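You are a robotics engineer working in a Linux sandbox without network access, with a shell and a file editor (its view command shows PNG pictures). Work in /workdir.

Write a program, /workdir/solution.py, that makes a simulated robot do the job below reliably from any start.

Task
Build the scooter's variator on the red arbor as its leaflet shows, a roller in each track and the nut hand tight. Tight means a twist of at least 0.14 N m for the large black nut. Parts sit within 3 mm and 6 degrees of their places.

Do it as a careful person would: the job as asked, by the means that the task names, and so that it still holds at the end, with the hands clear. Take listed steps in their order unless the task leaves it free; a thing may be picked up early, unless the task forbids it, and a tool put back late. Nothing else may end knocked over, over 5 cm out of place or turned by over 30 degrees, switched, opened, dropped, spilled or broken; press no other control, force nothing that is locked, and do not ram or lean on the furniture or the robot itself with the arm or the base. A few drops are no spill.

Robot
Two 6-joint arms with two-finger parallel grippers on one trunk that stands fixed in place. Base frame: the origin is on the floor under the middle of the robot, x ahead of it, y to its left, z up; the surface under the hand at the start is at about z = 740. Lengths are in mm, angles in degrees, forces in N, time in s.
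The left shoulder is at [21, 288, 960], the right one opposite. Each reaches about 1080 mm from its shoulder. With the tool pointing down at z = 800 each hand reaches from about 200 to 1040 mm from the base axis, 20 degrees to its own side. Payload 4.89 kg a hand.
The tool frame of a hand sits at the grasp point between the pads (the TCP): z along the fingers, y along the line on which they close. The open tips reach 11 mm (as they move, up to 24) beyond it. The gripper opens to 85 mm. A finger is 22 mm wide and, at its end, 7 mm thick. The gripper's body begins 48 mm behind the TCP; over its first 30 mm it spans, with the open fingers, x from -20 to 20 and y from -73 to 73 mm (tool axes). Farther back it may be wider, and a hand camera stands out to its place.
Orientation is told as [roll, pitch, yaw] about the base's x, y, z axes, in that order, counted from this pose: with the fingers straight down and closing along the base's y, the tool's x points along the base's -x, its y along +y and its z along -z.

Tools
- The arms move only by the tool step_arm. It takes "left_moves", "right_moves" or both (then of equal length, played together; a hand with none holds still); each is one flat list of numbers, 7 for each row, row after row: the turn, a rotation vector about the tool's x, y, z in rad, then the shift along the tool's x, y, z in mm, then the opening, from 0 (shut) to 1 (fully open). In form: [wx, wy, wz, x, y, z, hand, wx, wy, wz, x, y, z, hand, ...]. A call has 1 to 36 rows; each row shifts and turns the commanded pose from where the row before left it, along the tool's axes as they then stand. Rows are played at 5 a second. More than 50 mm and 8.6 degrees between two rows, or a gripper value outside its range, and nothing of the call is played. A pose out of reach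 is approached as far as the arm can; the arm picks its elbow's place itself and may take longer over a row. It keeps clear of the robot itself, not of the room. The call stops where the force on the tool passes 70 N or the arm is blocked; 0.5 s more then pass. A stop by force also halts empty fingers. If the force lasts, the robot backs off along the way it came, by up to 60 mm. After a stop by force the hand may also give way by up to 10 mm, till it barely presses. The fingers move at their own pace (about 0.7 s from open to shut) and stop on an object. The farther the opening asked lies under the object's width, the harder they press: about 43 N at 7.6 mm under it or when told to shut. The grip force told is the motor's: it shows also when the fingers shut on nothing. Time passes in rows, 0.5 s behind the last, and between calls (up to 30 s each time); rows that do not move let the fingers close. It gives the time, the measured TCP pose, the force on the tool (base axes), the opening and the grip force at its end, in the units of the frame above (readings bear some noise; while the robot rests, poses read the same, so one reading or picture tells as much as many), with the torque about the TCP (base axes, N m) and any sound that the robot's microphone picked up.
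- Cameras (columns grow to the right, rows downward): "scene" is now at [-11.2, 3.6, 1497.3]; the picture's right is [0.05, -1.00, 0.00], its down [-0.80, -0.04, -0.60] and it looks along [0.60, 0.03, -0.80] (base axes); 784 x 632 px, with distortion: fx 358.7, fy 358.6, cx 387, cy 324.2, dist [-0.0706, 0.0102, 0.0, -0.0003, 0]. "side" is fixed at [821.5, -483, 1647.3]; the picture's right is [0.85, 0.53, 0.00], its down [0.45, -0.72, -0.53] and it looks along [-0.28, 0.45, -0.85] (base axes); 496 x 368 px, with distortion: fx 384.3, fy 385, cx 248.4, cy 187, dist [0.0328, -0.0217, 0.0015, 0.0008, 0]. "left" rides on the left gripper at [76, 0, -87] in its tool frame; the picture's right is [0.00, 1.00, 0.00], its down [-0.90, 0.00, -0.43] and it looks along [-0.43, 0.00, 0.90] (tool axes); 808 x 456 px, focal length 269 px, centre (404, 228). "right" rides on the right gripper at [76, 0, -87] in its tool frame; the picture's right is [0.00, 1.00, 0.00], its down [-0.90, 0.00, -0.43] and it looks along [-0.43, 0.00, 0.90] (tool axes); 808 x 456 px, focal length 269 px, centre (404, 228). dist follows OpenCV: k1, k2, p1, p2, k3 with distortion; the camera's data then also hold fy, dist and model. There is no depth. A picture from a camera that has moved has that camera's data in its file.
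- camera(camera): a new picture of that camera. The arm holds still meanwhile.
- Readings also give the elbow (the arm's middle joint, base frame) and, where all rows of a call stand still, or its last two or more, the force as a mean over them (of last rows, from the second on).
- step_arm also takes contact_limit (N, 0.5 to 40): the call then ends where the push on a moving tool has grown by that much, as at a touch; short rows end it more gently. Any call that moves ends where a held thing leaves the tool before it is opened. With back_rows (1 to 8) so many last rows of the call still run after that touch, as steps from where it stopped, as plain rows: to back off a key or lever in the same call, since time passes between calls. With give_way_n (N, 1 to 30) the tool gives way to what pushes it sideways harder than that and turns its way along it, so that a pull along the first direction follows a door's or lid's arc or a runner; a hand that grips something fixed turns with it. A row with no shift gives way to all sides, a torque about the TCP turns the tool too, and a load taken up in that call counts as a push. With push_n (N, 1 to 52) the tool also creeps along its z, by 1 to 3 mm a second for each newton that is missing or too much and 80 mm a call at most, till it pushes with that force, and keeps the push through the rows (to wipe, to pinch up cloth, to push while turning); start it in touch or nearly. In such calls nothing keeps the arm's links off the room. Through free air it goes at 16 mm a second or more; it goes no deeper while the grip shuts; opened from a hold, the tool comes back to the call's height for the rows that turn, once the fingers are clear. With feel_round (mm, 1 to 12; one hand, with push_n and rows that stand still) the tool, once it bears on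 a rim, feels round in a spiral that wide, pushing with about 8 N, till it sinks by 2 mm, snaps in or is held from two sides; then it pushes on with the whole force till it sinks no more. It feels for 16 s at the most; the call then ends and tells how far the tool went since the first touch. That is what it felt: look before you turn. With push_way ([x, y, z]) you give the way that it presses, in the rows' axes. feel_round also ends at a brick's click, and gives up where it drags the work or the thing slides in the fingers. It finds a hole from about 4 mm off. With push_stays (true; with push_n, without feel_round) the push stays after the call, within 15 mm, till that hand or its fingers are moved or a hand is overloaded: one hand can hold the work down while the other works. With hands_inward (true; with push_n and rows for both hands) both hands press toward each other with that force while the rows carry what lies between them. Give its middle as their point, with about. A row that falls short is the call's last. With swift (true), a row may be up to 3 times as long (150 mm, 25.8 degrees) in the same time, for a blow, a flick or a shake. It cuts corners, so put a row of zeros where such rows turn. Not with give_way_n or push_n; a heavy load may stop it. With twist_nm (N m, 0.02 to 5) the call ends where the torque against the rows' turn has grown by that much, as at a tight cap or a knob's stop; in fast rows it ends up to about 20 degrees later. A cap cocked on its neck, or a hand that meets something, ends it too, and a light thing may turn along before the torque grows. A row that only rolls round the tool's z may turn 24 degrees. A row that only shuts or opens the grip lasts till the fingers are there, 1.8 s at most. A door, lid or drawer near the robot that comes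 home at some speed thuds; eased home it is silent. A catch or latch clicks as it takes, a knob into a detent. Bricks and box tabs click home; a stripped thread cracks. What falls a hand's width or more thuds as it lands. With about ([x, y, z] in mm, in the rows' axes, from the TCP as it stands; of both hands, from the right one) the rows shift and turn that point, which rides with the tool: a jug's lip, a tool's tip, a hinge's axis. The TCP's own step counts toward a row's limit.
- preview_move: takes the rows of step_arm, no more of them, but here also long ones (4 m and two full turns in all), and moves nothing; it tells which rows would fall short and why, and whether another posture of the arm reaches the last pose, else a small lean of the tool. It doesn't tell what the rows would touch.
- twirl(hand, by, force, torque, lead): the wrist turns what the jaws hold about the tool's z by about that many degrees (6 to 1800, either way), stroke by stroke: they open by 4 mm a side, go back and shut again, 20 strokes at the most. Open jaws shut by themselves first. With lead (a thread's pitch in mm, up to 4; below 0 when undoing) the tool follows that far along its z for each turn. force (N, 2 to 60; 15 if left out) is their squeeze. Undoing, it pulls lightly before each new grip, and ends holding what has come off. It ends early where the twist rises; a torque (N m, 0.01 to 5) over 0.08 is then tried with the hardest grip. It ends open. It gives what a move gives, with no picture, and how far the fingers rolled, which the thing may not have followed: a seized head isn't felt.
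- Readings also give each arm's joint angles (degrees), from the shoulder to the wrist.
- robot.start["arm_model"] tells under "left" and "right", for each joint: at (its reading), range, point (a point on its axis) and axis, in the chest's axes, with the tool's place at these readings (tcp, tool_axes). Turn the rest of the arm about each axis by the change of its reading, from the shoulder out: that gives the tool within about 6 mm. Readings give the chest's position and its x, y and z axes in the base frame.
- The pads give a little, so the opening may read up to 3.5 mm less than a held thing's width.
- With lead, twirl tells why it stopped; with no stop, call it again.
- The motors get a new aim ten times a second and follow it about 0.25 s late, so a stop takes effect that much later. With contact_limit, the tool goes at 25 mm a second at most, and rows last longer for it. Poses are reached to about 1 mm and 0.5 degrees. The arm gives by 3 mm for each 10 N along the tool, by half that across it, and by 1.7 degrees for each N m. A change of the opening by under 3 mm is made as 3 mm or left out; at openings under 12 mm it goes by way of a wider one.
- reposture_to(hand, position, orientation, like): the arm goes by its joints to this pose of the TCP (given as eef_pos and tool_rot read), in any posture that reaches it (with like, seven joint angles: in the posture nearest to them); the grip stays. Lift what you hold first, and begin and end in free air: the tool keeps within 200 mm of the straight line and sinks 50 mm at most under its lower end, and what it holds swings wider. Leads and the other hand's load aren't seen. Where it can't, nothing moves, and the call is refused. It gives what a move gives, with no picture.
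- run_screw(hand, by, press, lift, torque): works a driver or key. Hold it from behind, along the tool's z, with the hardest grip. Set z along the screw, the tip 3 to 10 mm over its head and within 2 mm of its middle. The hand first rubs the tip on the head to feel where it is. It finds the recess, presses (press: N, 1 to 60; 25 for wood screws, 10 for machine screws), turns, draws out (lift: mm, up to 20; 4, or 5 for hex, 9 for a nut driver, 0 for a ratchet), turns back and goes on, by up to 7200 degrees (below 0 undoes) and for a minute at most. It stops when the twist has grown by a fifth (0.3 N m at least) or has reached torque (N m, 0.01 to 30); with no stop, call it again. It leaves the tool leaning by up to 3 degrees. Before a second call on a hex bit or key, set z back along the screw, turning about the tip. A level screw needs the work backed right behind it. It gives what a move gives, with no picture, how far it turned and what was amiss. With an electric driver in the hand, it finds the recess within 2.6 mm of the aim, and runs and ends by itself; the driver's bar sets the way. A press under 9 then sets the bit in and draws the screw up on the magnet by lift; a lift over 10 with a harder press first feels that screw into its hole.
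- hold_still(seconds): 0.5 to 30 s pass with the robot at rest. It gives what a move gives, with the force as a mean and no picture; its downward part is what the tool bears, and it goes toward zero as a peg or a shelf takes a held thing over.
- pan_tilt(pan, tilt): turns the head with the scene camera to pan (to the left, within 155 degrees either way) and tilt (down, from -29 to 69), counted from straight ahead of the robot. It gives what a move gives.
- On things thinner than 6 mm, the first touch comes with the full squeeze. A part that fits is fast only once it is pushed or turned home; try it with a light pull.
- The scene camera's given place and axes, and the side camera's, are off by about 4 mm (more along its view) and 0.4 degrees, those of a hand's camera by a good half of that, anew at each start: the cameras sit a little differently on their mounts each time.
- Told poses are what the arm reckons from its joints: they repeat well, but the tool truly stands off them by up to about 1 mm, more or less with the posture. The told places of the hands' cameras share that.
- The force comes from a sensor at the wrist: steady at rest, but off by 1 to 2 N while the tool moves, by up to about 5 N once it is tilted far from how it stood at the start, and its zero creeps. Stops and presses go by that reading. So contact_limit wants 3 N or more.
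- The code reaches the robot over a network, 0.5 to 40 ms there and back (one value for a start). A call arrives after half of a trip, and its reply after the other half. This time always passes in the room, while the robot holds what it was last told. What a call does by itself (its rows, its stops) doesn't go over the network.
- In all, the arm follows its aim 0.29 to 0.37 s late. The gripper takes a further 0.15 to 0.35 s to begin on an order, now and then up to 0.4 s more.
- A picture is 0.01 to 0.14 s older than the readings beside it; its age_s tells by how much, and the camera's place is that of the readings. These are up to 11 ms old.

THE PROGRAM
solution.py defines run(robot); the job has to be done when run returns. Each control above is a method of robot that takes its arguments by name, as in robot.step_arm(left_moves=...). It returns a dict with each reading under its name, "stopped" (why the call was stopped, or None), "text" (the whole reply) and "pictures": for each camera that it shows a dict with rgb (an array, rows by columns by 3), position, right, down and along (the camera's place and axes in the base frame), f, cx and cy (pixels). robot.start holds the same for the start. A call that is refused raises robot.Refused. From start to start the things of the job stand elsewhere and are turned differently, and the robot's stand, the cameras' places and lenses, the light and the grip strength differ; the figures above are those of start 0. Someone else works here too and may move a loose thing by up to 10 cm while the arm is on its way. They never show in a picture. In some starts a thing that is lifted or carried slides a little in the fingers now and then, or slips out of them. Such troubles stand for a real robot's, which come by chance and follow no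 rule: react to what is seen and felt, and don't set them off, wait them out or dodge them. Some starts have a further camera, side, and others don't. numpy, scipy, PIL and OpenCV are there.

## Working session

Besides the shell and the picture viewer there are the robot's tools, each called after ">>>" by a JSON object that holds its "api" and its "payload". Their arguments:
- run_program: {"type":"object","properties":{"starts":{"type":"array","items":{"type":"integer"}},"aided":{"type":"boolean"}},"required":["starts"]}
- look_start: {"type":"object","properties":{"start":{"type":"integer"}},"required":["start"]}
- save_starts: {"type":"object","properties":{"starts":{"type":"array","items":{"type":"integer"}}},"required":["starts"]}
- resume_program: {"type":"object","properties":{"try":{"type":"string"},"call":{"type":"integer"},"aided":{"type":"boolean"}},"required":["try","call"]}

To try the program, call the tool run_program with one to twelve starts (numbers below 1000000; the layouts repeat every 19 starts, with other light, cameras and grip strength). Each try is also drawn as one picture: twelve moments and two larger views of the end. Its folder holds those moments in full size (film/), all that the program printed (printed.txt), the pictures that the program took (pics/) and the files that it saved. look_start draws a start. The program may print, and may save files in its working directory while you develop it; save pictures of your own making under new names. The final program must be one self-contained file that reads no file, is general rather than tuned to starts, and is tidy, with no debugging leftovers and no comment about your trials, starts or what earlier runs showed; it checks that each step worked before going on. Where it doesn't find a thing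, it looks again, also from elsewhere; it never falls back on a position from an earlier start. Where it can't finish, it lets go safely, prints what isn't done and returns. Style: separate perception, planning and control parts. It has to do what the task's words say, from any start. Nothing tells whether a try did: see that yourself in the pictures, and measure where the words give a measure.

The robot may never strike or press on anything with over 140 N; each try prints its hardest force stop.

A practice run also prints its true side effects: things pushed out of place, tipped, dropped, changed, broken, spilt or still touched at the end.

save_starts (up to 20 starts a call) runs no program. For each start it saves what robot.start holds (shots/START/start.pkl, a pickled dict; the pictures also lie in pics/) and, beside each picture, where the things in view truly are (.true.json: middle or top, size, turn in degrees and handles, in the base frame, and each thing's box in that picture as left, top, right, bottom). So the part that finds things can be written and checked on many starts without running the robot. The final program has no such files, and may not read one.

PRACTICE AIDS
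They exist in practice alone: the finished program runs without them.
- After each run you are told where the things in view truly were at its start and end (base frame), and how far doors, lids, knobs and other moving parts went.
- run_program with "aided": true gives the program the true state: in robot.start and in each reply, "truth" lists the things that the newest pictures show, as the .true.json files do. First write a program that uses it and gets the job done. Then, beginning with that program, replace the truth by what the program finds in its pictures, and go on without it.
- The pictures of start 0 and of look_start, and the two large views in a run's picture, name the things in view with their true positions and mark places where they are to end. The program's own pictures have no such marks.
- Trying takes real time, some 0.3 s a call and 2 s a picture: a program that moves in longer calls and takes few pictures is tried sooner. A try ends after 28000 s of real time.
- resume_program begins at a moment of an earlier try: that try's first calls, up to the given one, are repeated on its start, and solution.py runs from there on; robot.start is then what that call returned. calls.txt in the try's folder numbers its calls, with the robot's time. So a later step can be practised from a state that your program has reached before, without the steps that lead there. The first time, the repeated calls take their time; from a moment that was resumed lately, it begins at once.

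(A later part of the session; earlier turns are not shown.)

```bash
cd /workdir && cat src/c_shapes.py
```

```text
# =============================================================================
# Perception: the shapes of the parts
# =============================================================================

@dataclass
class Piece:
    """A body: its sharp edges, its round walls (radius, foot, top) and a test for being inside."""
    edges: np.ndarray
    walls: list
    holds: object


def section(*polygons):
    """A test for lying within a plane figure; further polygons are holes in the first."""
    cell, low = 0.2, np.min(polygons[0], axis=0) - 1.0
    cells = [np.round((np.array(p) - low) / cell).astype(np.int32) for p in polygons]
    grid = np.zeros(cells[0].max(axis=0)[::-1] + 6, np.uint8)
    cv2.fillPoly(grid, cells, 1)
    grid = cv2.erode(grid, np.ones((3, 3), np.uint8)).astype(bool)

    def holds(a, b):
        return grid[np.clip((b - low[1]) / cell + 0.5, 0, grid.shape[0] - 1).astype(int),
                    np.clip((a - low[0]) / cell + 0.5, 0, grid.shape[1] - 1).astype(int)]
    return holds


def lathe(profile, rims=None, step=1.5):
    """A turned body from its profile of (radius, height); rims are the corners that show."""
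    inside = section(profile)
    walls = [(a[0], a[1], b[1]) for a, b in zip(profile, profile[1:]) if a[0] == b[0] and b[1] > a[1] + 4]
    edges = np.vstack([circle(r, z, step) for r, z in rims or profile])
    return Piece(edges, walls, lambda x, y, z: inside(np.hypot(x, y), z))


def prism(corners, foot, top, bore=None, upright_edges=True, step=1.5):
    corners = np.array(corners, float)
    edges = [loop(corners, z, step) for z in (foot, top)]
    if upright_edges:
        edges += [line([*c, foot], [*c, top], step) for c in corners]
    holes = []
    if bore:
        edges += [circle(bore, z, step) for z in (foot, top)]
        holes = [circle(bore, 0)[:, :2]]
    inside = section(corners, *holes)
    return Piece(np.vstack(edges), [], lambda x, y, z: inside(x, y) & (z > foot + 0.2) & (z < top - 0.2))


def unmarked(piece):
    """A body whose edges are too faint to go by."""
    return replace(piece, edges=piece.edges[:0])


def markings(edges, angles=(0,)):
    """Edges without a body, repeated round the axis."""
    return Piece(np.vstack([carried(np.vstack(edges), turn("z", a)) for a in angles]), [], None)


@dataclass(frozen=True)
class Rest:
    """A way to lie on a level surface: the axes, the middle's height and the period of the yaw."""
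    axes: np.ndarray
    height: float
    period: float


class Shape:
    """A kind of part.  Its pieces stand on z = 0; its own frame lies at half its height.

    The first of its rests is the one in which it is mounted.
    """

    def __init__(self, name, radius, height, period, *pieces, rests=None):
        self.name, self.radius, self.height, self.round = name, radius, height, period == 0
        self.pieces = pieces
        self.edges = carried(np.vstack([p.edges for p in pieces]), np.eye(3), -UP * height / 2)
        self.rests = rests or [Rest(np.eye(3), height / 2, period)]

    def holds(self, points):
        x, y, z = np.moveaxis(points + UP * self.height / 2, -1, 0)
        return np.any([p.holds(x, y, z) for p in self.pieces if p.holds], axis=0)

    def hides(self, points, eye):
        """Which points this shape hides from an eye, all in its own frame."""
        rays = unit(eye - points)
        nearest = -(points * rays).sum(axis=1)
        span = np.hypot(self.radius, self.height / 2)
        begin = np.maximum(nearest - span, 0.6)
        steps = begin[:, None] + np.linspace(0, 1, 40) ** 1.5 * np.maximum(nearest + span - begin, 0)[:, None]
        return self.holds(points[:, None] + steps[..., None] * rays[:, None]).any(axis=1)

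    def outline_from(self, eye):
        """The edges and contours that an eye in the shape's frame sees."""
        lines = [self.edges]
        for radius, foot, top in (w for p in self.pieces for w in p.walls):
            if np.hypot(*eye[:2]) > 1.5 * radius:
                spread = np.degrees(np.arccos(radius / np.hypot(*eye[:2])))
                for side in (-1, 1):
                    at = radius * heading(bearing(eye) + side * spread) - UP * self.height / 2
                    lines.append(line(at + foot * UP, at + top * UP))
        outline = np.vstack(lines)
        end_on = np.abs((unit(eye - outline[:, :3]) * outline[:, 3:]).sum(axis=1)) > 0.95
        return outline[~end_on & ~self.hides(outline[:, :3], eye)]


def ring(name, radius, bore, height):
    return Shape(name, radius, height, 0, lathe([(bore, 0), (radius, 0), (radius, height), (bore, height)]))


def round_about(radii_and_angles, angles):
    return np.array([r * heading(a + b)[:2] for a in angles for r, b in radii_and_angles])


def oblong(x, y):
    return np.array([(x, y), (-x, y), (-x, -y), (x, -y)], float)


def u_form(back, half_width):
    return [(-back, -half_width), (7, -half_width), (7, -2.2), (-0.4, -2.2),
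            (-0.4, 2.2), (7, 2.2), (7, half_width), (-back, half_width)]


RIBS = (0, 120, 240)
TRACKS = (30, 90, 150, 210, 270, 330)
BEDS = [(x, y, 0) for x in (-95.5, -45.5) for y in (-70, 0, 70)]
PEGS = [(82.3, 75, 18.5), (82.3, -28.5, 18.5)]
NOTCH = [(50.7, -7.7), (38.4, -10.2), (38.4, 10.2), (50.7, 7.7)]

ARBOR = Shape(
    "arbor", 95, 142.3, 90,
    prism(oblong(66.7, 66.7), 0, 10, upright_edges=False, step=6),
    lathe([(0, 10), (18.5, 10), (18.5, 35.4), (7, 35.4), (7, 122), (6, 122), (6, 141.3), (5, 142.3), (0, 142.3)],
          rims=[(18.5, 35.4)], step=3),
    markings([circle(5, 142.3, 0.7)]),
    *[unmarked(prism(circle(6, 0)[:, :2] + bolt, 10, 14)) for bolt in oblong(57, 57)])
BOARD = Shape(
    "roller board", 166, 25, 360,
    prism(oblong(123.5, 109.5), 0, 10, upright_edges=False, step=6),
    *[unmarked(prism(oblong(1.5, 100) + [rail, 0], 9, 11.5)) for rail in (-104, -87, -54, -37)],
    *[unmarked(prism(circle(r, 0)[:, :2] + peg[:2], 9, top)) for peg in PEGS for r, top in ((9, peg[2]), (5.5, 25))])
FACE = Shape(
    "pulley face", 56, 33.6, 0,
    lathe([(7.4, 0), (50, 0), (50, 10), (56, 10), (56, 13), (15, 27), (15, 33.6), (7.4, 33.6)],
          rims=[(56, 13), (15, 33.6), (7.4, 33.6)], step=2.5))
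CUP = Shape(
    "roller cup", 56, 40, 120,
    lathe([(12.1, 0), (18, 0), (56, 11), (56, 29), (52.5, 29), (52.5, 15), (18, 7), (18, 26), (12.1, 26)],
          rims=[(56, 29), (52.5, 29), (18, 26), (12.1, 26)], step=4),
    markings([line([24, y, 18], [48, y, 23.2], 4) for y in (-9.9, -8.1, 8.1, 9.9)], TRACKS),
    markings([line([r, y, 26], [r, y, 39], 1.5) for r, y in ((43.6, 1.4), (43.6, -1.4), (50, 1.4), (50, -1.4))]
             + [line([43.8, y, 39.5], [49.8, y, 39.5], 1) for y in (-1.3, 1.3)], RIBS))
PLATE = Shape(
    "ramp plate", 51, 11.6, 120,
    prism(round_about(NOTCH + [(50.7, a) for a in np.linspace(7.7, 112.3, 24)[1:-1]], RIBS), 0, 2.5,
          upright_edges=False),
    lathe([(7.65, 2.5), (13, 2.5), (13, 11.6), (7.65, 11.6)], rims=[(13, 11.6), (7.65, 11.6)]))
GEAR = Shape(
    "starter gear", 28, 10, 360 / 22,
    prism(round_about([(24.6, -5.3), (27.9, -3.1), (27.9, 3.1), (24.6, 5.3)], np.arange(22) * 360 / 22),
          0, 10, bore=7.5, upright_edges=False))
SHIM = ring("copper shim", 15.3, 8.2, 2)
WASHER = ring("gold washer", 13.3, 6.8, 3)
SLEEVE = Shape(
    "drive sleeve", 11.7, 30, 0,
    lathe([(7.9, 0), (10.7, 0), (11.7, 1), (11.7, 29), (10.7, 30), (7.9, 30)],
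          rims=[(7.9, 0), (11.4, 0.3), (11.4, 29.7), (7.9, 30)]),
    rests=[Rest(np.eye(3), 15, 0), Rest(turn("x", 90), 11.4, 180)])
ROLLER = Shape(
    "roller", 9, 14, 0,
    lathe([(3, 0), (7.7, 0), (8.7, 1), (8.7, 13), (7.7, 14), (3, 14)],
          rims=[(6.1, 0), (8.35, 0.3), (8.35, 13.7), (6.1, 14)]),
    rests=[Rest(turn("x", 90), 9, 180), Rest(np.eye(3), 7, 0)])
NUT = Shape(
    "nut", 11, 12, 60, prism(round_about([(11, 0)], range(0, 360, 60)), 0, 12, bore=5.8),
    rests=[Rest(np.eye(3), 6, 60), Rest(turn("x", 90), 9.5, 180)])
SLIDE = Shape(
    "slide piece", 12, 17.5, 360, prism(u_form(7, 9.5), 7.8, 17.5), prism(u_form(4.3, 6.1), 1, 7.8),
    rests=[Rest(turn(axis, angle), height, 360) for axis, angle, height in (
        ("x", 0, 8.75), ("x", 180, 8.75), ("x", 90, 9.5), ("x", -90, 9.5), ("y", 90, 7), ("y", -98, 7.5))])
ONE_WAY_UP = (FACE, CUP, PLATE, SLIDE)
RIMS = {  # how parts look at any yaw
    CUP: Shape("", CUP.radius, CUP.height, 0, CUP.pieces[0]),
    PLATE: Shape("", PLATE.radius, PLATE.height, 0, markings([circle(50.7, 1.5, 3)]), PLATE.pieces[1]),
    GEAR: ring("", 26.5, 7.5, GEAR.height)}


@dataclass(eq=False)
class Thing:
    """A shape at a place (its middle).

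    support is the share of its outline that the pictures bear out; evidence weighs
    that by the outline's length, so that different shapes can be compared.
    """
    shape: Shape
    place: np.ndarray
    axes: np.ndarray = field(default_factory=lambda: np.eye(3))
    support: float = 0.0
    evidence: float = 0.0

    @property
    def yaw(self):
        return bearing(self.axes[:, 0]) if abs(self.axes[2, 0]) < 0.7 else bearing(self.axes[:, 1]) - 90

    @property
    def lean(self):
        """How far its axis stands off the attitude in which it is mounted."""
        return abs(slant(self.plain().axes[:, 2]) - slant(self.shape.rests[0].axes[:, 2]))

    @cached_property
    def edges(self):
        return self.shape.edges[:, :3] @ self.axes.T + self.place

    @property
    def foot(self):
        """The height of its lowest point."""
        return min(self.edges[:, 2].min(), self.point(0, 0, 0)[2])

    @cached_property
    def relief(self):
        """A map of the height of its top, zero beside it."""
        relief = np.zeros(MAP_SIZE, np.float32)
        near = np.linalg.norm(MAP - self.place[:2], axis=-1) < self.shape.radius + 10
        places, tops = MAP[near], relief[near]
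        for z in np.arange(self.place[2] + self.shape.height / 2 + 10, self.foot, -0.5):
            inside = self.shape.holds(self.local(np.column_stack([places, np.full(len(places), z)])))
            tops[inside] = np.maximum(tops[inside], z + 0.4)
        relief[near] = tops
        np.maximum.at(relief, cells(self.edges), self.edges[:, 2])
        return relief

    def local(self, points):
        return (points - self.place) @ self.axes

    def point(self, x, y, z):
        """A point of the thing, its height counted from the thing's foot."""
        return self.place + self.axes @ [x, y, z - self.shape.height / 2]

    def seen_from(self, pose):
        """The thing in the frame of a tool at this pose."""
        axes = tool_axes(pose)
        return replace(self, place=(self.place - pose[:3]) @ axes, axes=axes.T @ self.axes)

    def carried_to(self, pose):
        """A thing given in the tool frame, with the tool at this pose."""
        axes = tool_axes(pose)
        return replace(self, place=pose[:3] + axes @ self.place, axes=axes @ self.axes)

    def plain(self):
        """The same thing, with its axes rid of turns that leave its shape as it is."""
        axes = self.axes @ turn("x", 180) if self.axes[2, 2] < 0 and self.shape not in ONE_WAY_UP else self.axes
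        if self.shape.round:
            axes = turn("ZX", bearing(axes[:, 2]) + 90, slant(axes[:, 2]))
        return replace(self, axes=axes)

    def settled(self):
        """The thing turned into the nearest attitude in which it rests on a level surface."""
        ups = [sign * self.plain().axes @ rest.axes[2] for rest in self.shape.rests for sign in (1, -1)]
        up = min(ups, key=slant)
        return self.moved(np.array([0, 0, 0, *unit(np.cross(up, UP)) * slant(up)]))

    def outline(self, view, covers=()):
        """What a view sees of the thing, in the thing's frame."""
        own = self.shape.outline_from(self.local(view.place))
        points = own[:, :3] @ self.axes.T + self.place
        seen = view.shows(view.pixels(points), points)
        for other in covers:
            seen &= ~other.shape.hides(other.local(points), other.local(view.place))
        return own[seen]

    def moved(self, by, frame=np.eye(3)):
        """The thing shifted and turned about its middle by a vector of six, in a frame's axes."""
        spin = Rotation.from_rotvec(frame @ by[3:], degrees=True).as_matrix()
        return replace(self, place=self.place + frame @ by[:3], axes=spin @ self.axes)


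def rated(thing, views, covers=()):
    """The thing with the share of its outline that the views bear out."""
    values = np.concatenate([edge_support(v, carried(thing.outline(v, covers), thing.axes, thing.place))
                             for v in views])
    fair_sight = len(views) * len(thing.shape.edges) / 4 if covers else 20
    return replace(thing, support=float(values.sum() / max(len(values), fair_sight)),
                   evidence=float((values - 0.33).sum()))


def explained(thing, views, covers):
    """The share of the pictures' edges on and close round a thing that lie on its outline or on a known one."""
    on_outline, total = 0.0, 1.0
    for view in views:
        points = [t.outline(view)[:, :3] @ t.axes.T + t.place for t in (thing, *covers)]
        gaps = []
        for pixels in (view.pixels(points[0]), view.pixels(np.vstack(points))):
            marks = np.ones(view.hidden.shape, np.uint8)
            marks[tuple(np.clip(pixels, 0, view.size - 1).round().astype(int).T[::-1])] = 0
            gaps.append(cv2.distanceTransform(marks, cv2.DIST_L2, 5))
        region = (view.shadow([thing.edges]) | (gaps[0] < 6)) & ~view.hidden
        edges = np.maximum(view.slopes[:, region].max(axis=0) - 100.0, 0)
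        on_outline += edges[gaps[0][region] < 2.1].sum()
        total += edges[(gaps[0][region] < 2.1) | (gaps[1][region] > 2.1)].sum()
    return on_outline / total


def shown_through(thing, others, views):
    """How well the pictures bear out those edges of other things which this one would hide."""
    values = [np.zeros(1)]
    for view, other in product(views, others):
        outline = carried(other.outline(view, [o for o in others if o is not other]), other.axes, other.place)
        hidden = thing.shape.hides(thing.local(outline[:, :3]), thing.local(view.place))
        values.append(edge_support(view, outline[hidden]))
    return float(np.concatenate(values).mean())


def refined(thing, views, spread, frame=np.eye(3), covers=(), reaches=(3, 2, 1.5, 1.5)):
    """Fits a thing to the views; spread is how far it may shift and turn, in a frame's axes."""
    def placed(outline):
        def at(q):
            now = thing.moved(q, frame)
            return carried(outline, now.axes, now.place)
        return at

    def tracks(p):
        return [(v, placed(thing.moved(p, frame).outline(v, covers))) for v in views]

    best = fit_outlines(tracks, np.zeros(6), np.maximum(spread, 1e-3), reaches)
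    return rated(thing.moved(best, frame), views, covers)


def best_shift(thing, views, shifts, covers=()):
    """The thing at that one of the shifts where its outline meets the most edges."""
    total, count = np.zeros(len(shifts)), 0
    for view in views:
        outline = carried(thing.outline(view, covers), thing.axes, thing.place)
        outline = outline[::max(1, len(outline) // 70)]
        if len(outline):
            total += view.edges_met(outline, shifts)
            count += len(outline)
    return replace(thing, place=thing.place + shifts[total.argmax()], support=total.max() / max(count, 25))


def shift_grid(radius, step, heights=(0,)):
    ticks = np.arange(-np.ceil(radius / step), np.ceil(radius / step) + 1) * step
    return np.array([(x, y, z) for x, y, z in product(ticks, ticks, heights) if np.hypot(x, y) <= radius + step / 2])


def sought(thing, views, shifts, turns, spread, frame=np.eye(3), covers=(), keep=1):
    """The best fit among shifts and turns (rotation vectors) of a thing, in a frame's axes."""
    tries = [best_shift(thing.moved(np.array([0, 0, 0, *t]), frame), views, shifts @ frame.T, covers) for t in turns]
    tries.sort(key=lambda t: -t.support)
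    return max((refined(t, views, spread, frame, covers, reaches=(2, 1.5, 1.5)) for t in tries[:keep]),
               key=lambda t: t.evidence)


def leanings(most, step):
    """Directions and angles by which something may lean, spread evenly."""
    return [(way, tilt) for tilt in np.arange(0, most + 1, step)
            for way in np.linspace(0, 360, max(1, round(330 / step * np.sin(np.radians(tilt)))), endpoint=False)]


def tumbled(thing, views, radius, lean, spin, covers):
    """The best fit of a thing that may be shifted any way, lean and be spun round its axis, within limits."""
    turns = [(way, tilt, twist - way) for way, tilt in leanings(lean, 15) for twist in spins(spin, step=18)[:, 2]]
    turns = Rotation.from_euler("ZXZ", turns, degrees=True).as_rotvec(degrees=True)
    shifts = shift_grid(radius, 1.2, np.arange(-radius, radius + 1, 1.8))
    shifts = shifts[np.linalg.norm(shifts, axis=1) < radius + 1]
    return sought(thing, views, shifts, turns, [2, 2, 2, 8, 8, 0 if thing.shape.round else 8], thing.axes, covers, keep=8)


def askew(shape, views, feet, covers):
    """The best fit of a disc or ring that leans any way, with its lowest side as high as one of the feet under it."""
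    middle = feet.mean(axis=0)
    tries = [best_shift(Thing(RIMS.get(shape, shape), middle + UP * (shape.height / 2 + shape.radius * tilt / 80),
                              turn("ZX", way, tilt)), views, feet - middle)
             for way, tilt in leanings(42, 7 if shape.radius > 20 else 14)]
    tries.sort(key=lambda t: -t.support)
    rim = max((refined(t, views, [3, 3, 3, 4, 4, 0], t.axes, covers) for t in tries[:8]), key=lambda t: t.evidence)
    return sought(replace(rim, shape=shape), views, np.zeros((1, 3)), spins(shape.rests[0].period / 2, step=2),
                  [1, 1, 1, 2, 2, 0 if shape.round else 3], rim.axes, covers, keep=4)


def spins(span, axis=UP, step=1.5):
    return np.arange(-int(span / step), int(span / step) + 1)[:, None] * step * np.array(axis)


def hue_of(thing, views, percentile):
    """How much bluer than the table the top of a thing is."""
    points = np.column_stack([MAP[thing.relief > 0], thing.relief[thing.relief > 0]])
    hues = []
    for view in views:
        pixels = view.pixels(points)
        hues += list(view.colours(pixels[:, None], view.hues)[view.shows(pixels, points), 0])
    return float(np.percentile(hues, percentile)) if hues else 0.0


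def best_of(fits, least_support):
    return max((t for t in fits if t.support > least_support), key=lambda t: t.evidence, default=None)


def located(shape, views, near, level, radius, rests=None, covers=(), keep=4):
    """The best fit of a shape that rests on a level, within a radius of a place."""
    step = 1.6 / max(v.scale(np.array([near[0], near[1], level])) for v in views)
    shifts = shift_grid(radius, step)
    guesses = []
    for rest in rests or shape.rests:
        count = max(1, round(rest.period / min(12, np.degrees(2 * step / shape.radius))))
        tries = [best_shift(Thing(shape, np.array([near[0], near[1], level + rest.height]),
                                  turn("z", k * rest.period / count) @ rest.axes), views, shifts, covers)
                 for k in range(count)]
        guesses += [t for k, t in enumerate(tries)
                    if t.support >= max(tries[k - 1].support, tries[(k + 1) % count].support)]
    guesses.sort(key=lambda t: -t.support)
    fits = [refined(t, views, [2, 2, 0.7, 0.3, 0.3, 6], covers=covers) for t in guesses[:keep]]
    return max(fits, key=lambda t: t.evidence)


# =============================================================================
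# Perception: how a hand camera sits on its mount
# =============================================================================

def pad_outline(view):
    """The contours of the finger pads, in the base frame."""
    inner, outer, tip = view.width / 2 + 0.17, view.width / 2 + 6.5, tip_reach(view.width)
    lines = []
    for s in (-1, 1):
        lines += [line([11, s * (inner + 1), tip - 3], [11, s * (outer - 1), tip - 3], 0.5),
                  line([11, s * outer, tip - 5], [11, s * outer, tip - 13]),
                  line([6, s * inner, tip + 0.7], [-6, s * inner, tip + 0.7]),
                  line([-11, s * inner, tip - 6], [-11, s * inner, tip - 34], 2)]
    return carried(np.vstack(lines), tool_axes(view.pose), view.pose[:3])


def mount_tracks(views, arbor=None):
    """Tracks for fit_outlines: six parameters of the mount, then six of the arbor."""
    def placed(view, outline, on_arbor):
        def at(q):
            view.remount(q[:6])
            return carried(outline, arbor.moved(q[6:]).axes, arbor.place + q[6:9]) if on_arbor else outline
        return at

    def tracks(p):
        for view in views:
            view.remount(p[:6])
        return ([(v, placed(v, pad_outline(v), False)) for v in views]
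                + [(v, placed(v, arbor.moved(p[6:]).outline(v), True)) for v in views if arbor])
    return tracks


def mount_from_pads(views):
    """A first correction of a hand camera, from where its own open fingers show."""
    ticks = np.arange(-9, 9.1, 0.75)
    shifts = np.array(list(product(ticks, ticks, np.arange(-10, 10.1, 1.0))))
    total = np.zeros(len(shifts))
    for view in views:
        view.remount(np.zeros(6))
        total += view.edges_met(pad_outline(view), -shifts @ view.axes.T)
    start = [*shifts[total.argmax()], 0, 0, 0]
    mount = fit_outlines(mount_tracks(views), start, [3, 3, 3, 0.03, 0.03, 0.03], (3, 2, 1.5))
    for view in views:
        view.remount(mount)
    return mount


def mount_and_arbor(views, mount, arbor):
    """Fits the camera's mount and the arbor together, to views from several sides."""
    best = fit_outlines(mount_tracks(views, arbor), [*mount, 0, 0, 0, 0, 0, 0],
                        [1, 1, 1, 0.3, 0.3, 0.3, 3, 3, 2, 0.3, 0.3, 3], (3, 2, 1.5, 1.5))
    for view in views:
        view.remount(best[:6])
    arbor = rated(arbor.moved(best[6:]), views)
    tip = arbor.point(0, 0, ARBOR.height)
    return best[:6], replace(arbor, place=tip - UP * ARBOR.height / 2, axes=turn("z", wrap(arbor.yaw, 90)))
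```

```bash
cd /workdir && cat src/d_survey.py
```

```text
# =============================================================================
# Perception: the table from high above
# =============================================================================

HUES = {ROLLER: (1.1, -0.48), SHIM: (-0.2, 0.1), WASHER: (0.05, -0.1),
        SLIDE: (0.33, -0.13), SLEEVE: (0.33, -0.13), NUT: (0.33, -0.13)}


def tint_of(view):
    """How much bluer, redder and lighter than the table top each pixel is; notes the table's hue."""
    red, green, blue = np.moveaxis(np.log(cv2.GaussianBlur(view.rgb, (0, 0), 0.7) + 8), -1, 0)
    tint = np.dstack([blue - red, red - green, green])
    near = (view.from_above(~view.hidden, TABLE) > 0.99) & (np.linalg.norm(MAP - view.place[:2], axis=-1) < 350)
    seen = view.from_above(tint, TABLE)[near]
    wood = np.percentile(seen, 25, axis=0)
    for _ in range(3):
        wood = np.median(seen[np.abs(seen[:, 0] - wood[0]) < 0.1], axis=0)
    view.wood_hue = float(wood[0])
    return (tint - wood).astype(np.float32)


def peaks(values, least, spacing):
    """The places of a map's local maxima, highest first."""
    tops = (values >= widened(values, spacing)) & (values > least)
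    found = []
    for place in MAP[tops][np.argsort(-values[tops])]:
        if all(apart(place, other) > spacing for other in found):
            found.append(place)
    return found


def footprint(things):
    return np.any([thing.relief > 0 for thing in things], axis=0)


def tall_bodies(thing):
    """Cylinders round the parts of a thing that hide the table behind them."""
    if thing.shape is ARBOR:
        cylinders = [(22, 10, 38), (12, 10, 147)]
    elif thing.shape in (FACE, CUP):
        cylinders = [(60, 0, thing.shape.height - 6)]
    else:
        cylinders = []
    return [np.vstack([circle(r, z, 8)[:, :3] for z in heights]) + thing.point(0, 0, 0) for r, *heights in cylinders]


@dataclass(eq=False)
class Spot:
    """A place that stands out in the survey: its hue, and how clearly it is a thing of its own."""
    place: np.ndarray
    hue: np.ndarray
    merit: float

    def hue_gap(self, shape):
        """How unlike a shape's hue this one is; a roller on its end looks as grey as the steel parts."""
        gap = float(np.linalg.norm(self.hue - HUES[shape]))
        return min(gap, self.hue_gap(NUT) + 0.25) if shape is ROLLER else gap


class Survey:
    """What pictures from high above tell: where the table is bare, and where things lie."""

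    def __init__(self, views):
        self.views = views
        self.tints = [tint_of(view) for view in views]
        self.bare = np.zeros(MAP_SIZE, bool)
        for view, tint in zip(views, self.tints):
            wood = (np.abs(tint) < [0.17, 0.12, 1.2]).all(axis=2) & ~view.hidden
            wood = cv2.morphologyEx(wood.astype(np.uint8), cv2.MORPH_OPEN, np.ones((13, 13), np.uint8))
            self.bare |= view.from_above(wood, TABLE + 5) > 0.99
        patches, _ = ndimage.label(self.bare)
        self.bare = patches == np.bincount(patches[self.bare]).argmax()
        outline = cv2.convexHull(np.argwhere(self.bare)[:, ::-1].astype(np.int32))
        self.table = cv2.fillConvexPoly(np.zeros(MAP_SIZE, np.uint8), outline, 1).astype(bool)
        self.bulk = cv2.GaussianBlur(depth_within(self.table & ~self.bare), (0, 0), 1.5)
        self.tint = self.mosaic()

    def mosaic(self, bodies=()):
        """The tints on the map, each cell from the nearest view in which no body hides it."""
        total, weights = 0.0, 1e-30
        for view, tint in zip(self.views, self.tints):
            seen = view.from_above(~(view.hidden | view.shadow(bodies)), TABLE + 10) > 0.99
            weight = seen * (1 + (np.linalg.norm(MAP - view.place[:2], axis=-1) / 380) ** 2) ** -14
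            total = total + weight[..., None] * view.from_above(tint, TABLE + 10)
            weights = weights + weight
        return (total / weights[..., None]).astype(np.float32)

    def views_of(self, place, count=4):
        point = np.array([place[0], place[1], TABLE])
        return sorted((v for v in self.views if v.shows(v.pixels(point))), key=lambda v: apart(v.place, place))[:count]

    def arbor(self):
        """The arbor, known by its red square, or None."""
        red = cv2.morphologyEx((self.tint[..., 1] > 0.22).astype(np.uint8), cv2.MORPH_CLOSE, np.ones((9, 9), np.uint8))
        fits = []
        for border in cv2.findContours(red, cv2.RETR_EXTERNAL, cv2.CHAIN_APPROX_SIMPLE)[0]:
            middle, sides, _ = cv2.minAreaRect(border)
            if 110 < CELL * min(sides) and CELL * max(sides) < 170:
                place = MAP_CORNER + CELL * np.array(middle[::-1])
                fits.append(located(ARBOR, self.views_of(place), place, TABLE, 14))
        return best_of(fits, 0.3)

    def board(self):
        """The roller board, known by its two rows of blue rollers, or None."""
        blue = np.clip(self.tint[..., 0], 0, 1)
        dots = np.clip(cv2.GaussianBlur(blue, (0, 0), 2.5) - cv2.GaussianBlur(blue, (0, 0), 8), 0, None)
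        yaws = np.arange(-32, 33, 2.0)
        match = np.array([sum(ndimage.shift(dots, -(turn("z", yaw) @ bed)[:2] / CELL, order=0) for bed in BEDS)
                          for yaw in yaws])
        fits = []
        for place in filter(self.views_of, peaks(match.max(axis=0), 1.5, 20)[:3]):
            rest = Rest(turn("z", yaws[match.argmax(axis=0)[cells(place)]] - 3), BOARD.height / 2, 6)
            fits.append(located(BOARD, self.views_of(place), place, TABLE, 12, [rest]))
        return best_of(fits, 0.5)

    def large_parts(self, shapes, known):
        """The fits of large shapes that lie flat on the table, apart from the known things."""
        fits = []
        for place in peaks(self.bulk, 14, 30):
            size = self.bulk[cells(place)]
            if all(apart(place, thing.place) > 30 for thing in known):
                fits.append(best_of([located(shape, self.views_of(place), place, TABLE, 16, keep=2)
                                     for shape in shapes if 0.45 < size / shape.radius < 1.3], 0))
        return [thing for thing in fits if thing]

    def fallen_part(self, shape, known, near):
        """The best fit of a large part that has come down near a place, where it may lean on other things."""
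        feet = np.array([near[0], near[1], TABLE]) + shift_grid(120, 2.5, (0, 6, 12))
        covers = [thing for thing in known if thing.shape in (ARBOR, FACE, CUP)]
        for thing in covers:
            feet = feet[np.linalg.norm((feet - thing.place)[:, :2], axis=1) > 30]
        return askew(shape, self.views_of(near), feet, covers)

    def clutter(self, known):
        """A height map of what else stands on the table, such as the leaflets, which may hide its border."""
        explained = depth_within(~footprint(known)) < 10
        unknown = ~self.bare & ~explained
        beside_bulk = depth_within(depth_within(self.table & unknown) < 25) < 150
        depth = depth_within(unknown & (self.table | beside_bulk))
        return (depth > 3) * (TABLE + np.minimum(4 * depth, 270))

    def small_spots(self, known):
        """The spots where something small stands out from what it lies on."""
        flats = [thing for thing in known if thing.shape in (ARBOR, BOARD, PLATE, GEAR) and thing.foot < TABLE + 20]
        tint = self.mosaic([body for thing in known for body in tall_bodies(thing)])
        contrast, ground = tint.copy(), np.zeros(MAP_SIZE, np.float32)
        for thing in flats:
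            contrast[thing.relief > 0] -= np.median(tint[thing.relief > 0], axis=0)
            ground = np.maximum(ground, thing.relief)
        contrast = np.clip(contrast * [80, 130, 40] + 128, 0, 255).astype(np.uint8)
        oddness = np.linalg.norm(contrast - cv2.medianBlur(contrast, 25).astype(np.float32), axis=-1) / 8
        clutter = self.clutter(known)
        bulky = depth_within(clutter < TABLE + 100) < 30
        even = ((widened(ground, 4) + widened(-ground, 4) < 3) & (depth_within(self.table) > 10) & ~bulky)
        even = even.astype(np.float32)
        oddness = (cv2.GaussianBlur(np.minimum(oddness, 4) * even, (0, 0), 2.5)
                   / np.maximum(cv2.GaussianBlur(even, (0, 0), 2.5), 0.7))
        hue = cv2.GaussianBlur(tint, (0, 0), 2)[..., :2]
        crowding = cv2.GaussianBlur((clutter > 0).astype(np.float32), (0, 0), 12)
        return [Spot(place, hue[cells(place)], oddness[cells(place)] - 4 * crowding[cells(place)])
                for place in peaks(oddness, 1.0, 10)
                if all(apart(place, thing.place) > 14 for thing in known if thing.shape is not BOARD)]


# =============================================================================
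# Perception: a close look at a part
# =============================================================================

def has_its_hue(thing, views):
    """Whether a thing has its colour: a roller round its brass core, the plate also over the rollers."""
    low, high, percentile = {ROLLER: (0.65, 9, 75), SHIM: (-9, 0.2, 50), WASHER: (-9, 0.4, 50),
                             PLATE: (0.0, 0.95, 90)}.get(thing.shape, (0.0, 0.8, 50))
    return low < hue_of(thing, views, percentile) < high


def sunk_in(thing, other):
    return other.shape.holds(other.local(thing.edges + 2.5 * UP)).mean() > 0.3


def convincing(fits, views, covers, favourite=None):
    """The fit that the pictures bear out best and that leaves the fewest edges over, if any is good enough."""
    merits = {}
    for thing in fits:
        share = explained(thing, views, covers)
        least = 0.4 if thing.shape is SLIDE and share > 0.7 else 0.6 if thing.shape.height < 4 and thing.lean > 40 else 0.47
        if thing.support > least and has_its_hue(thing, views) and not any(sunk_in(thing, other) for other in covers):
            merits[thing] = thing.support + share + 0.12 * (thing is favourite)
    return max(merits, key=merits.get, default=None)


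def recognised(shapes, views, near, levels, covers, radius=12, former=None):
    """The one of the shapes that lies near a place on one of the levels, or as it formerly did; or None."""
    fits = [located(shape, views, near, level, radius, covers=covers) for shape, level in product(shapes, levels)]
    resting, fits = best_of([t for t in fits if has_its_hue(t, views)], 0.25), []
    if resting:
        tilted = resting
        for _ in range(3):
            tilted = refined(tilted, views, [2.5, 2.5, 2.5, 8, 8, 0 if tilted.shape.round else 8],
                             tilted.axes, covers, reaches=(4, 3, 2, 1.5, 1.5))
        fits += [resting, tilted]
    if former and not any(t.support > 0.55 for t in fits):
        fits.append(tumbled(former, views, 6, 15, 18, covers))
    return convincing(fits, views, covers, resting if max(levels) < TABLE + 30 else None)


def propped(shapes, views, near, levels, covers):
    """The one of the small shapes that lies near a place in any attitude, or None."""
    guesses = [Thing(shape, np.array([near[0], near[1], np.mean(levels) + 9])) for shape in shapes if shape in HUES]
    most_lean = {SLIDE: 180, SHIM: 45, WASHER: 45}
    return convincing([tumbled(t, views, 9, most_lean.get(t.shape, 90), 0 if t.shape.round else t.shape.rests[0].period / 2,
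                               covers) for t in guesses], views, covers)


def in_fingers(thing, view, twist):
    """Where a thing has come to be between fingers that have closed on it, twisted against its flats."""
    frame = tool_axes(view.pose)
    thing = thing.moved(np.array([*frame[:, 1] * -thing.seen_from(view.pose).place[1], 0, 0, twist]))
    span = 16 if thing.shape in (CUP, PLATE) else 0
    return sought(thing, [view], np.outer(np.arange(-1.5, 1.6, 0.5), frame[:, 0]), spins(span),
                  [0.8, 0.8, 0.15, 0.2, 0.2, span / 5])


def still_in_fingers(thing, view, first_view):
    """Where a carried thing is now: as it was, unless the picture has changed so as to show that it has slid."""
    if len(thing.outline(view)) < 30:
        return thing
    frame = tool_axes(view.pose)
    steady = refined(thing, [view], [0.3, 0.3, 0.3, 0.1, 0.1, 0.1], frame, reaches=(1.5, 1.5))
    sinks = np.outer(np.arange(-9, 1.1, 0.5), frame[2])
    shifts = (sinks[:, None] + np.outer(np.arange(-2, 2.1, 0.5), [1, 0, 0])).reshape(-1, 3)
    swing = 0 if thing.shape.round and abs(thing.axes[:, 2] @ frame[:, 1]) > 0.9 else 24
    slid = sought(thing, [view], shifts, spins(swing, [0, 1, 0], 3), [1, 0.5, 1.5, 0.1, swing / 6, 0.1], frame)
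    margins = {steady: 0.0, slid: 0.12}
    if thing.shape is PLATE:
        margins[sought(thing, [view], shift_grid(0.6, 0.6), spins(24), [0.5, 0.5, 0.3, 0.1, 0.1, 3], frame)] = 0.04
    at_first = {t: rated(t.seen_from(view.pose).carried_to(first_view.pose), [first_view]).support for t in margins}
    return max(margins, key=lambda t: t.support - margins[t] - max(at_first[t] - at_first[steady], 0))


def is_on_stack(thing, stack, views):
    """Whether a fit is a part indeed, rather than the edges of what lies under it."""
    others = [other for other in stack.things if other.shape is not thing.shape]
    return (thing.support > 0.42 and has_its_hue(thing, views)
            and (thing.shape in (ROLLER, SHIM) or thing.support > shown_through(thing, others, views) + 0.05))


def read_stack(stack, shape, views, side):
    """Notes which seats of a kind of part are taken; gives the parts that are at a seat but not in it."""
    arbor = stack.arbors[side]
    if shape in (ROLLER, SLIDE):
        carrier = CUP if shape is ROLLER else PLATE
        stack.parts[carrier] = [sought(stack.parts[carrier][0], views, shift_grid(2.5, 0.5), spins(60),
                                       [0.7, 0.7, 0.3, 0.2, 0.2, 3], covers=[arbor, *stack.parts[shape]], keep=6)]
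    stack.parts[shape], astray = [], []
    for seat in stack.seats(shape, side):
        if shape is ROLLER:
            along = np.outer(np.arange(-4, 10, 0.6), heading(seat.yaw) + 0.3 * UP)
            thing = sought(seat, views, (along[:, None] + shift_grid(1.2, 0.6)).reshape(-1, 3), spins(6, step=3),
                           [1.5, 1.5, 1.5, 2, 0, 3], turn("z", seat.yaw), [arbor, *stack.parts[CUP]])
        elif shape is SLIDE:
            thing = sought(seat, views, shift_grid(3.6, 0.6), spins(4, step=4), [1.5, 1.5, 1.5, 3, 3, 3],
                           covers=[arbor, *stack.parts[PLATE]])
        else:
            heights = np.arange(-2, ARBOR.height - LEAFLET[shape].foot + 2, 0.7)
            turns = spins(shape.rests[0].period / 2, step=2)
            thing = sought(seat, views, shift_grid(1.2, 0.6, heights), turns, [1, 1, 1, 2, 2, 3], covers=[arbor], keep=6)
        if is_on_stack(thing, stack, views):
            seated = abs(thing.place[2] - seat.place[2]) < 2.5 and thing.lean < 8
            (stack.parts[shape] if seated else astray).append(thing)
    return astray


def caught_on_post(stack, shape, views):
    """A large part that hangs on the arbor's post short of its seat, or None."""
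    seat = stack.seats(shape, "left")[0]
    feet = seat.point(0, 0, 0) + shift_grid(12, 1.5, np.arange(-12, ARBOR.height - LEAFLET[shape].foot + 3, 3))
    thing = askew(shape, views, feet, [stack.arbor])
    return thing if thing.place[2] > seat.place[2] + 6 and is_on_stack(thing, stack, views) else None


def bluest_point(points, views):
    """That one of the points which lies deepest within blue patches, in all views but one."""
    shares = []
    for view in views:
        blue = ndimage.binary_fill_holes(cv2.GaussianBlur(view.hues, (0, 0), 1) > 0.75).astype(np.float32)
        shares.append(ndimage.map_coordinates(cv2.GaussianBlur(blue, (0, 0), 7), view.pixels(points).T[::-1], order=1))
    return points[np.sort(shares, axis=0)[1:].sum(axis=0).argmax()]


def stray_on_stack(stack, shape, views, side):
    """A small part that has fallen on the stack and lies anywhere on it, or None."""
    base = stack.arbors[side].point(0, 0, 0)
    covers = [thing for thing in stack.things if thing.shape not in (FACE, SHIM, SLEEVE)]
    levels = [thing.foot + top for flat, top in ((PLATE, 2.5), (GEAR, 10)) for thing in stack.parts[flat]]
    fits = [recognised([shape], views, base, levels, covers, radius=46)] if levels else []
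    if shape is ROLLER:
        points = base + shift_grid(50, 2, np.arange(90, 116, 2))
        for roller in stack.parts[ROLLER]:
            points = points[np.linalg.norm(points - roller.place, axis=1) > 15]
        fits = [tumbled(Thing(ROLLER, bluest_point(points, views)), views, 7, 90, 0, covers)]
    elif shape in (GEAR, WASHER):
        fits.append(askew(shape, views, base + shift_grid(50, 1.3, np.arange(102, 116, 2.5)), covers))
    elif shape is SLIDE:
        fits += [tumbled(replace(seat, place=seat.place + 7 * UP), views, 10, 60, 36, covers)
                 for seat in stack.free_seats(SLIDE, side)]
    return best_of([t for t in fits if t and is_on_stack(t, stack, views) and not stack.has(t)], 0.44)
```

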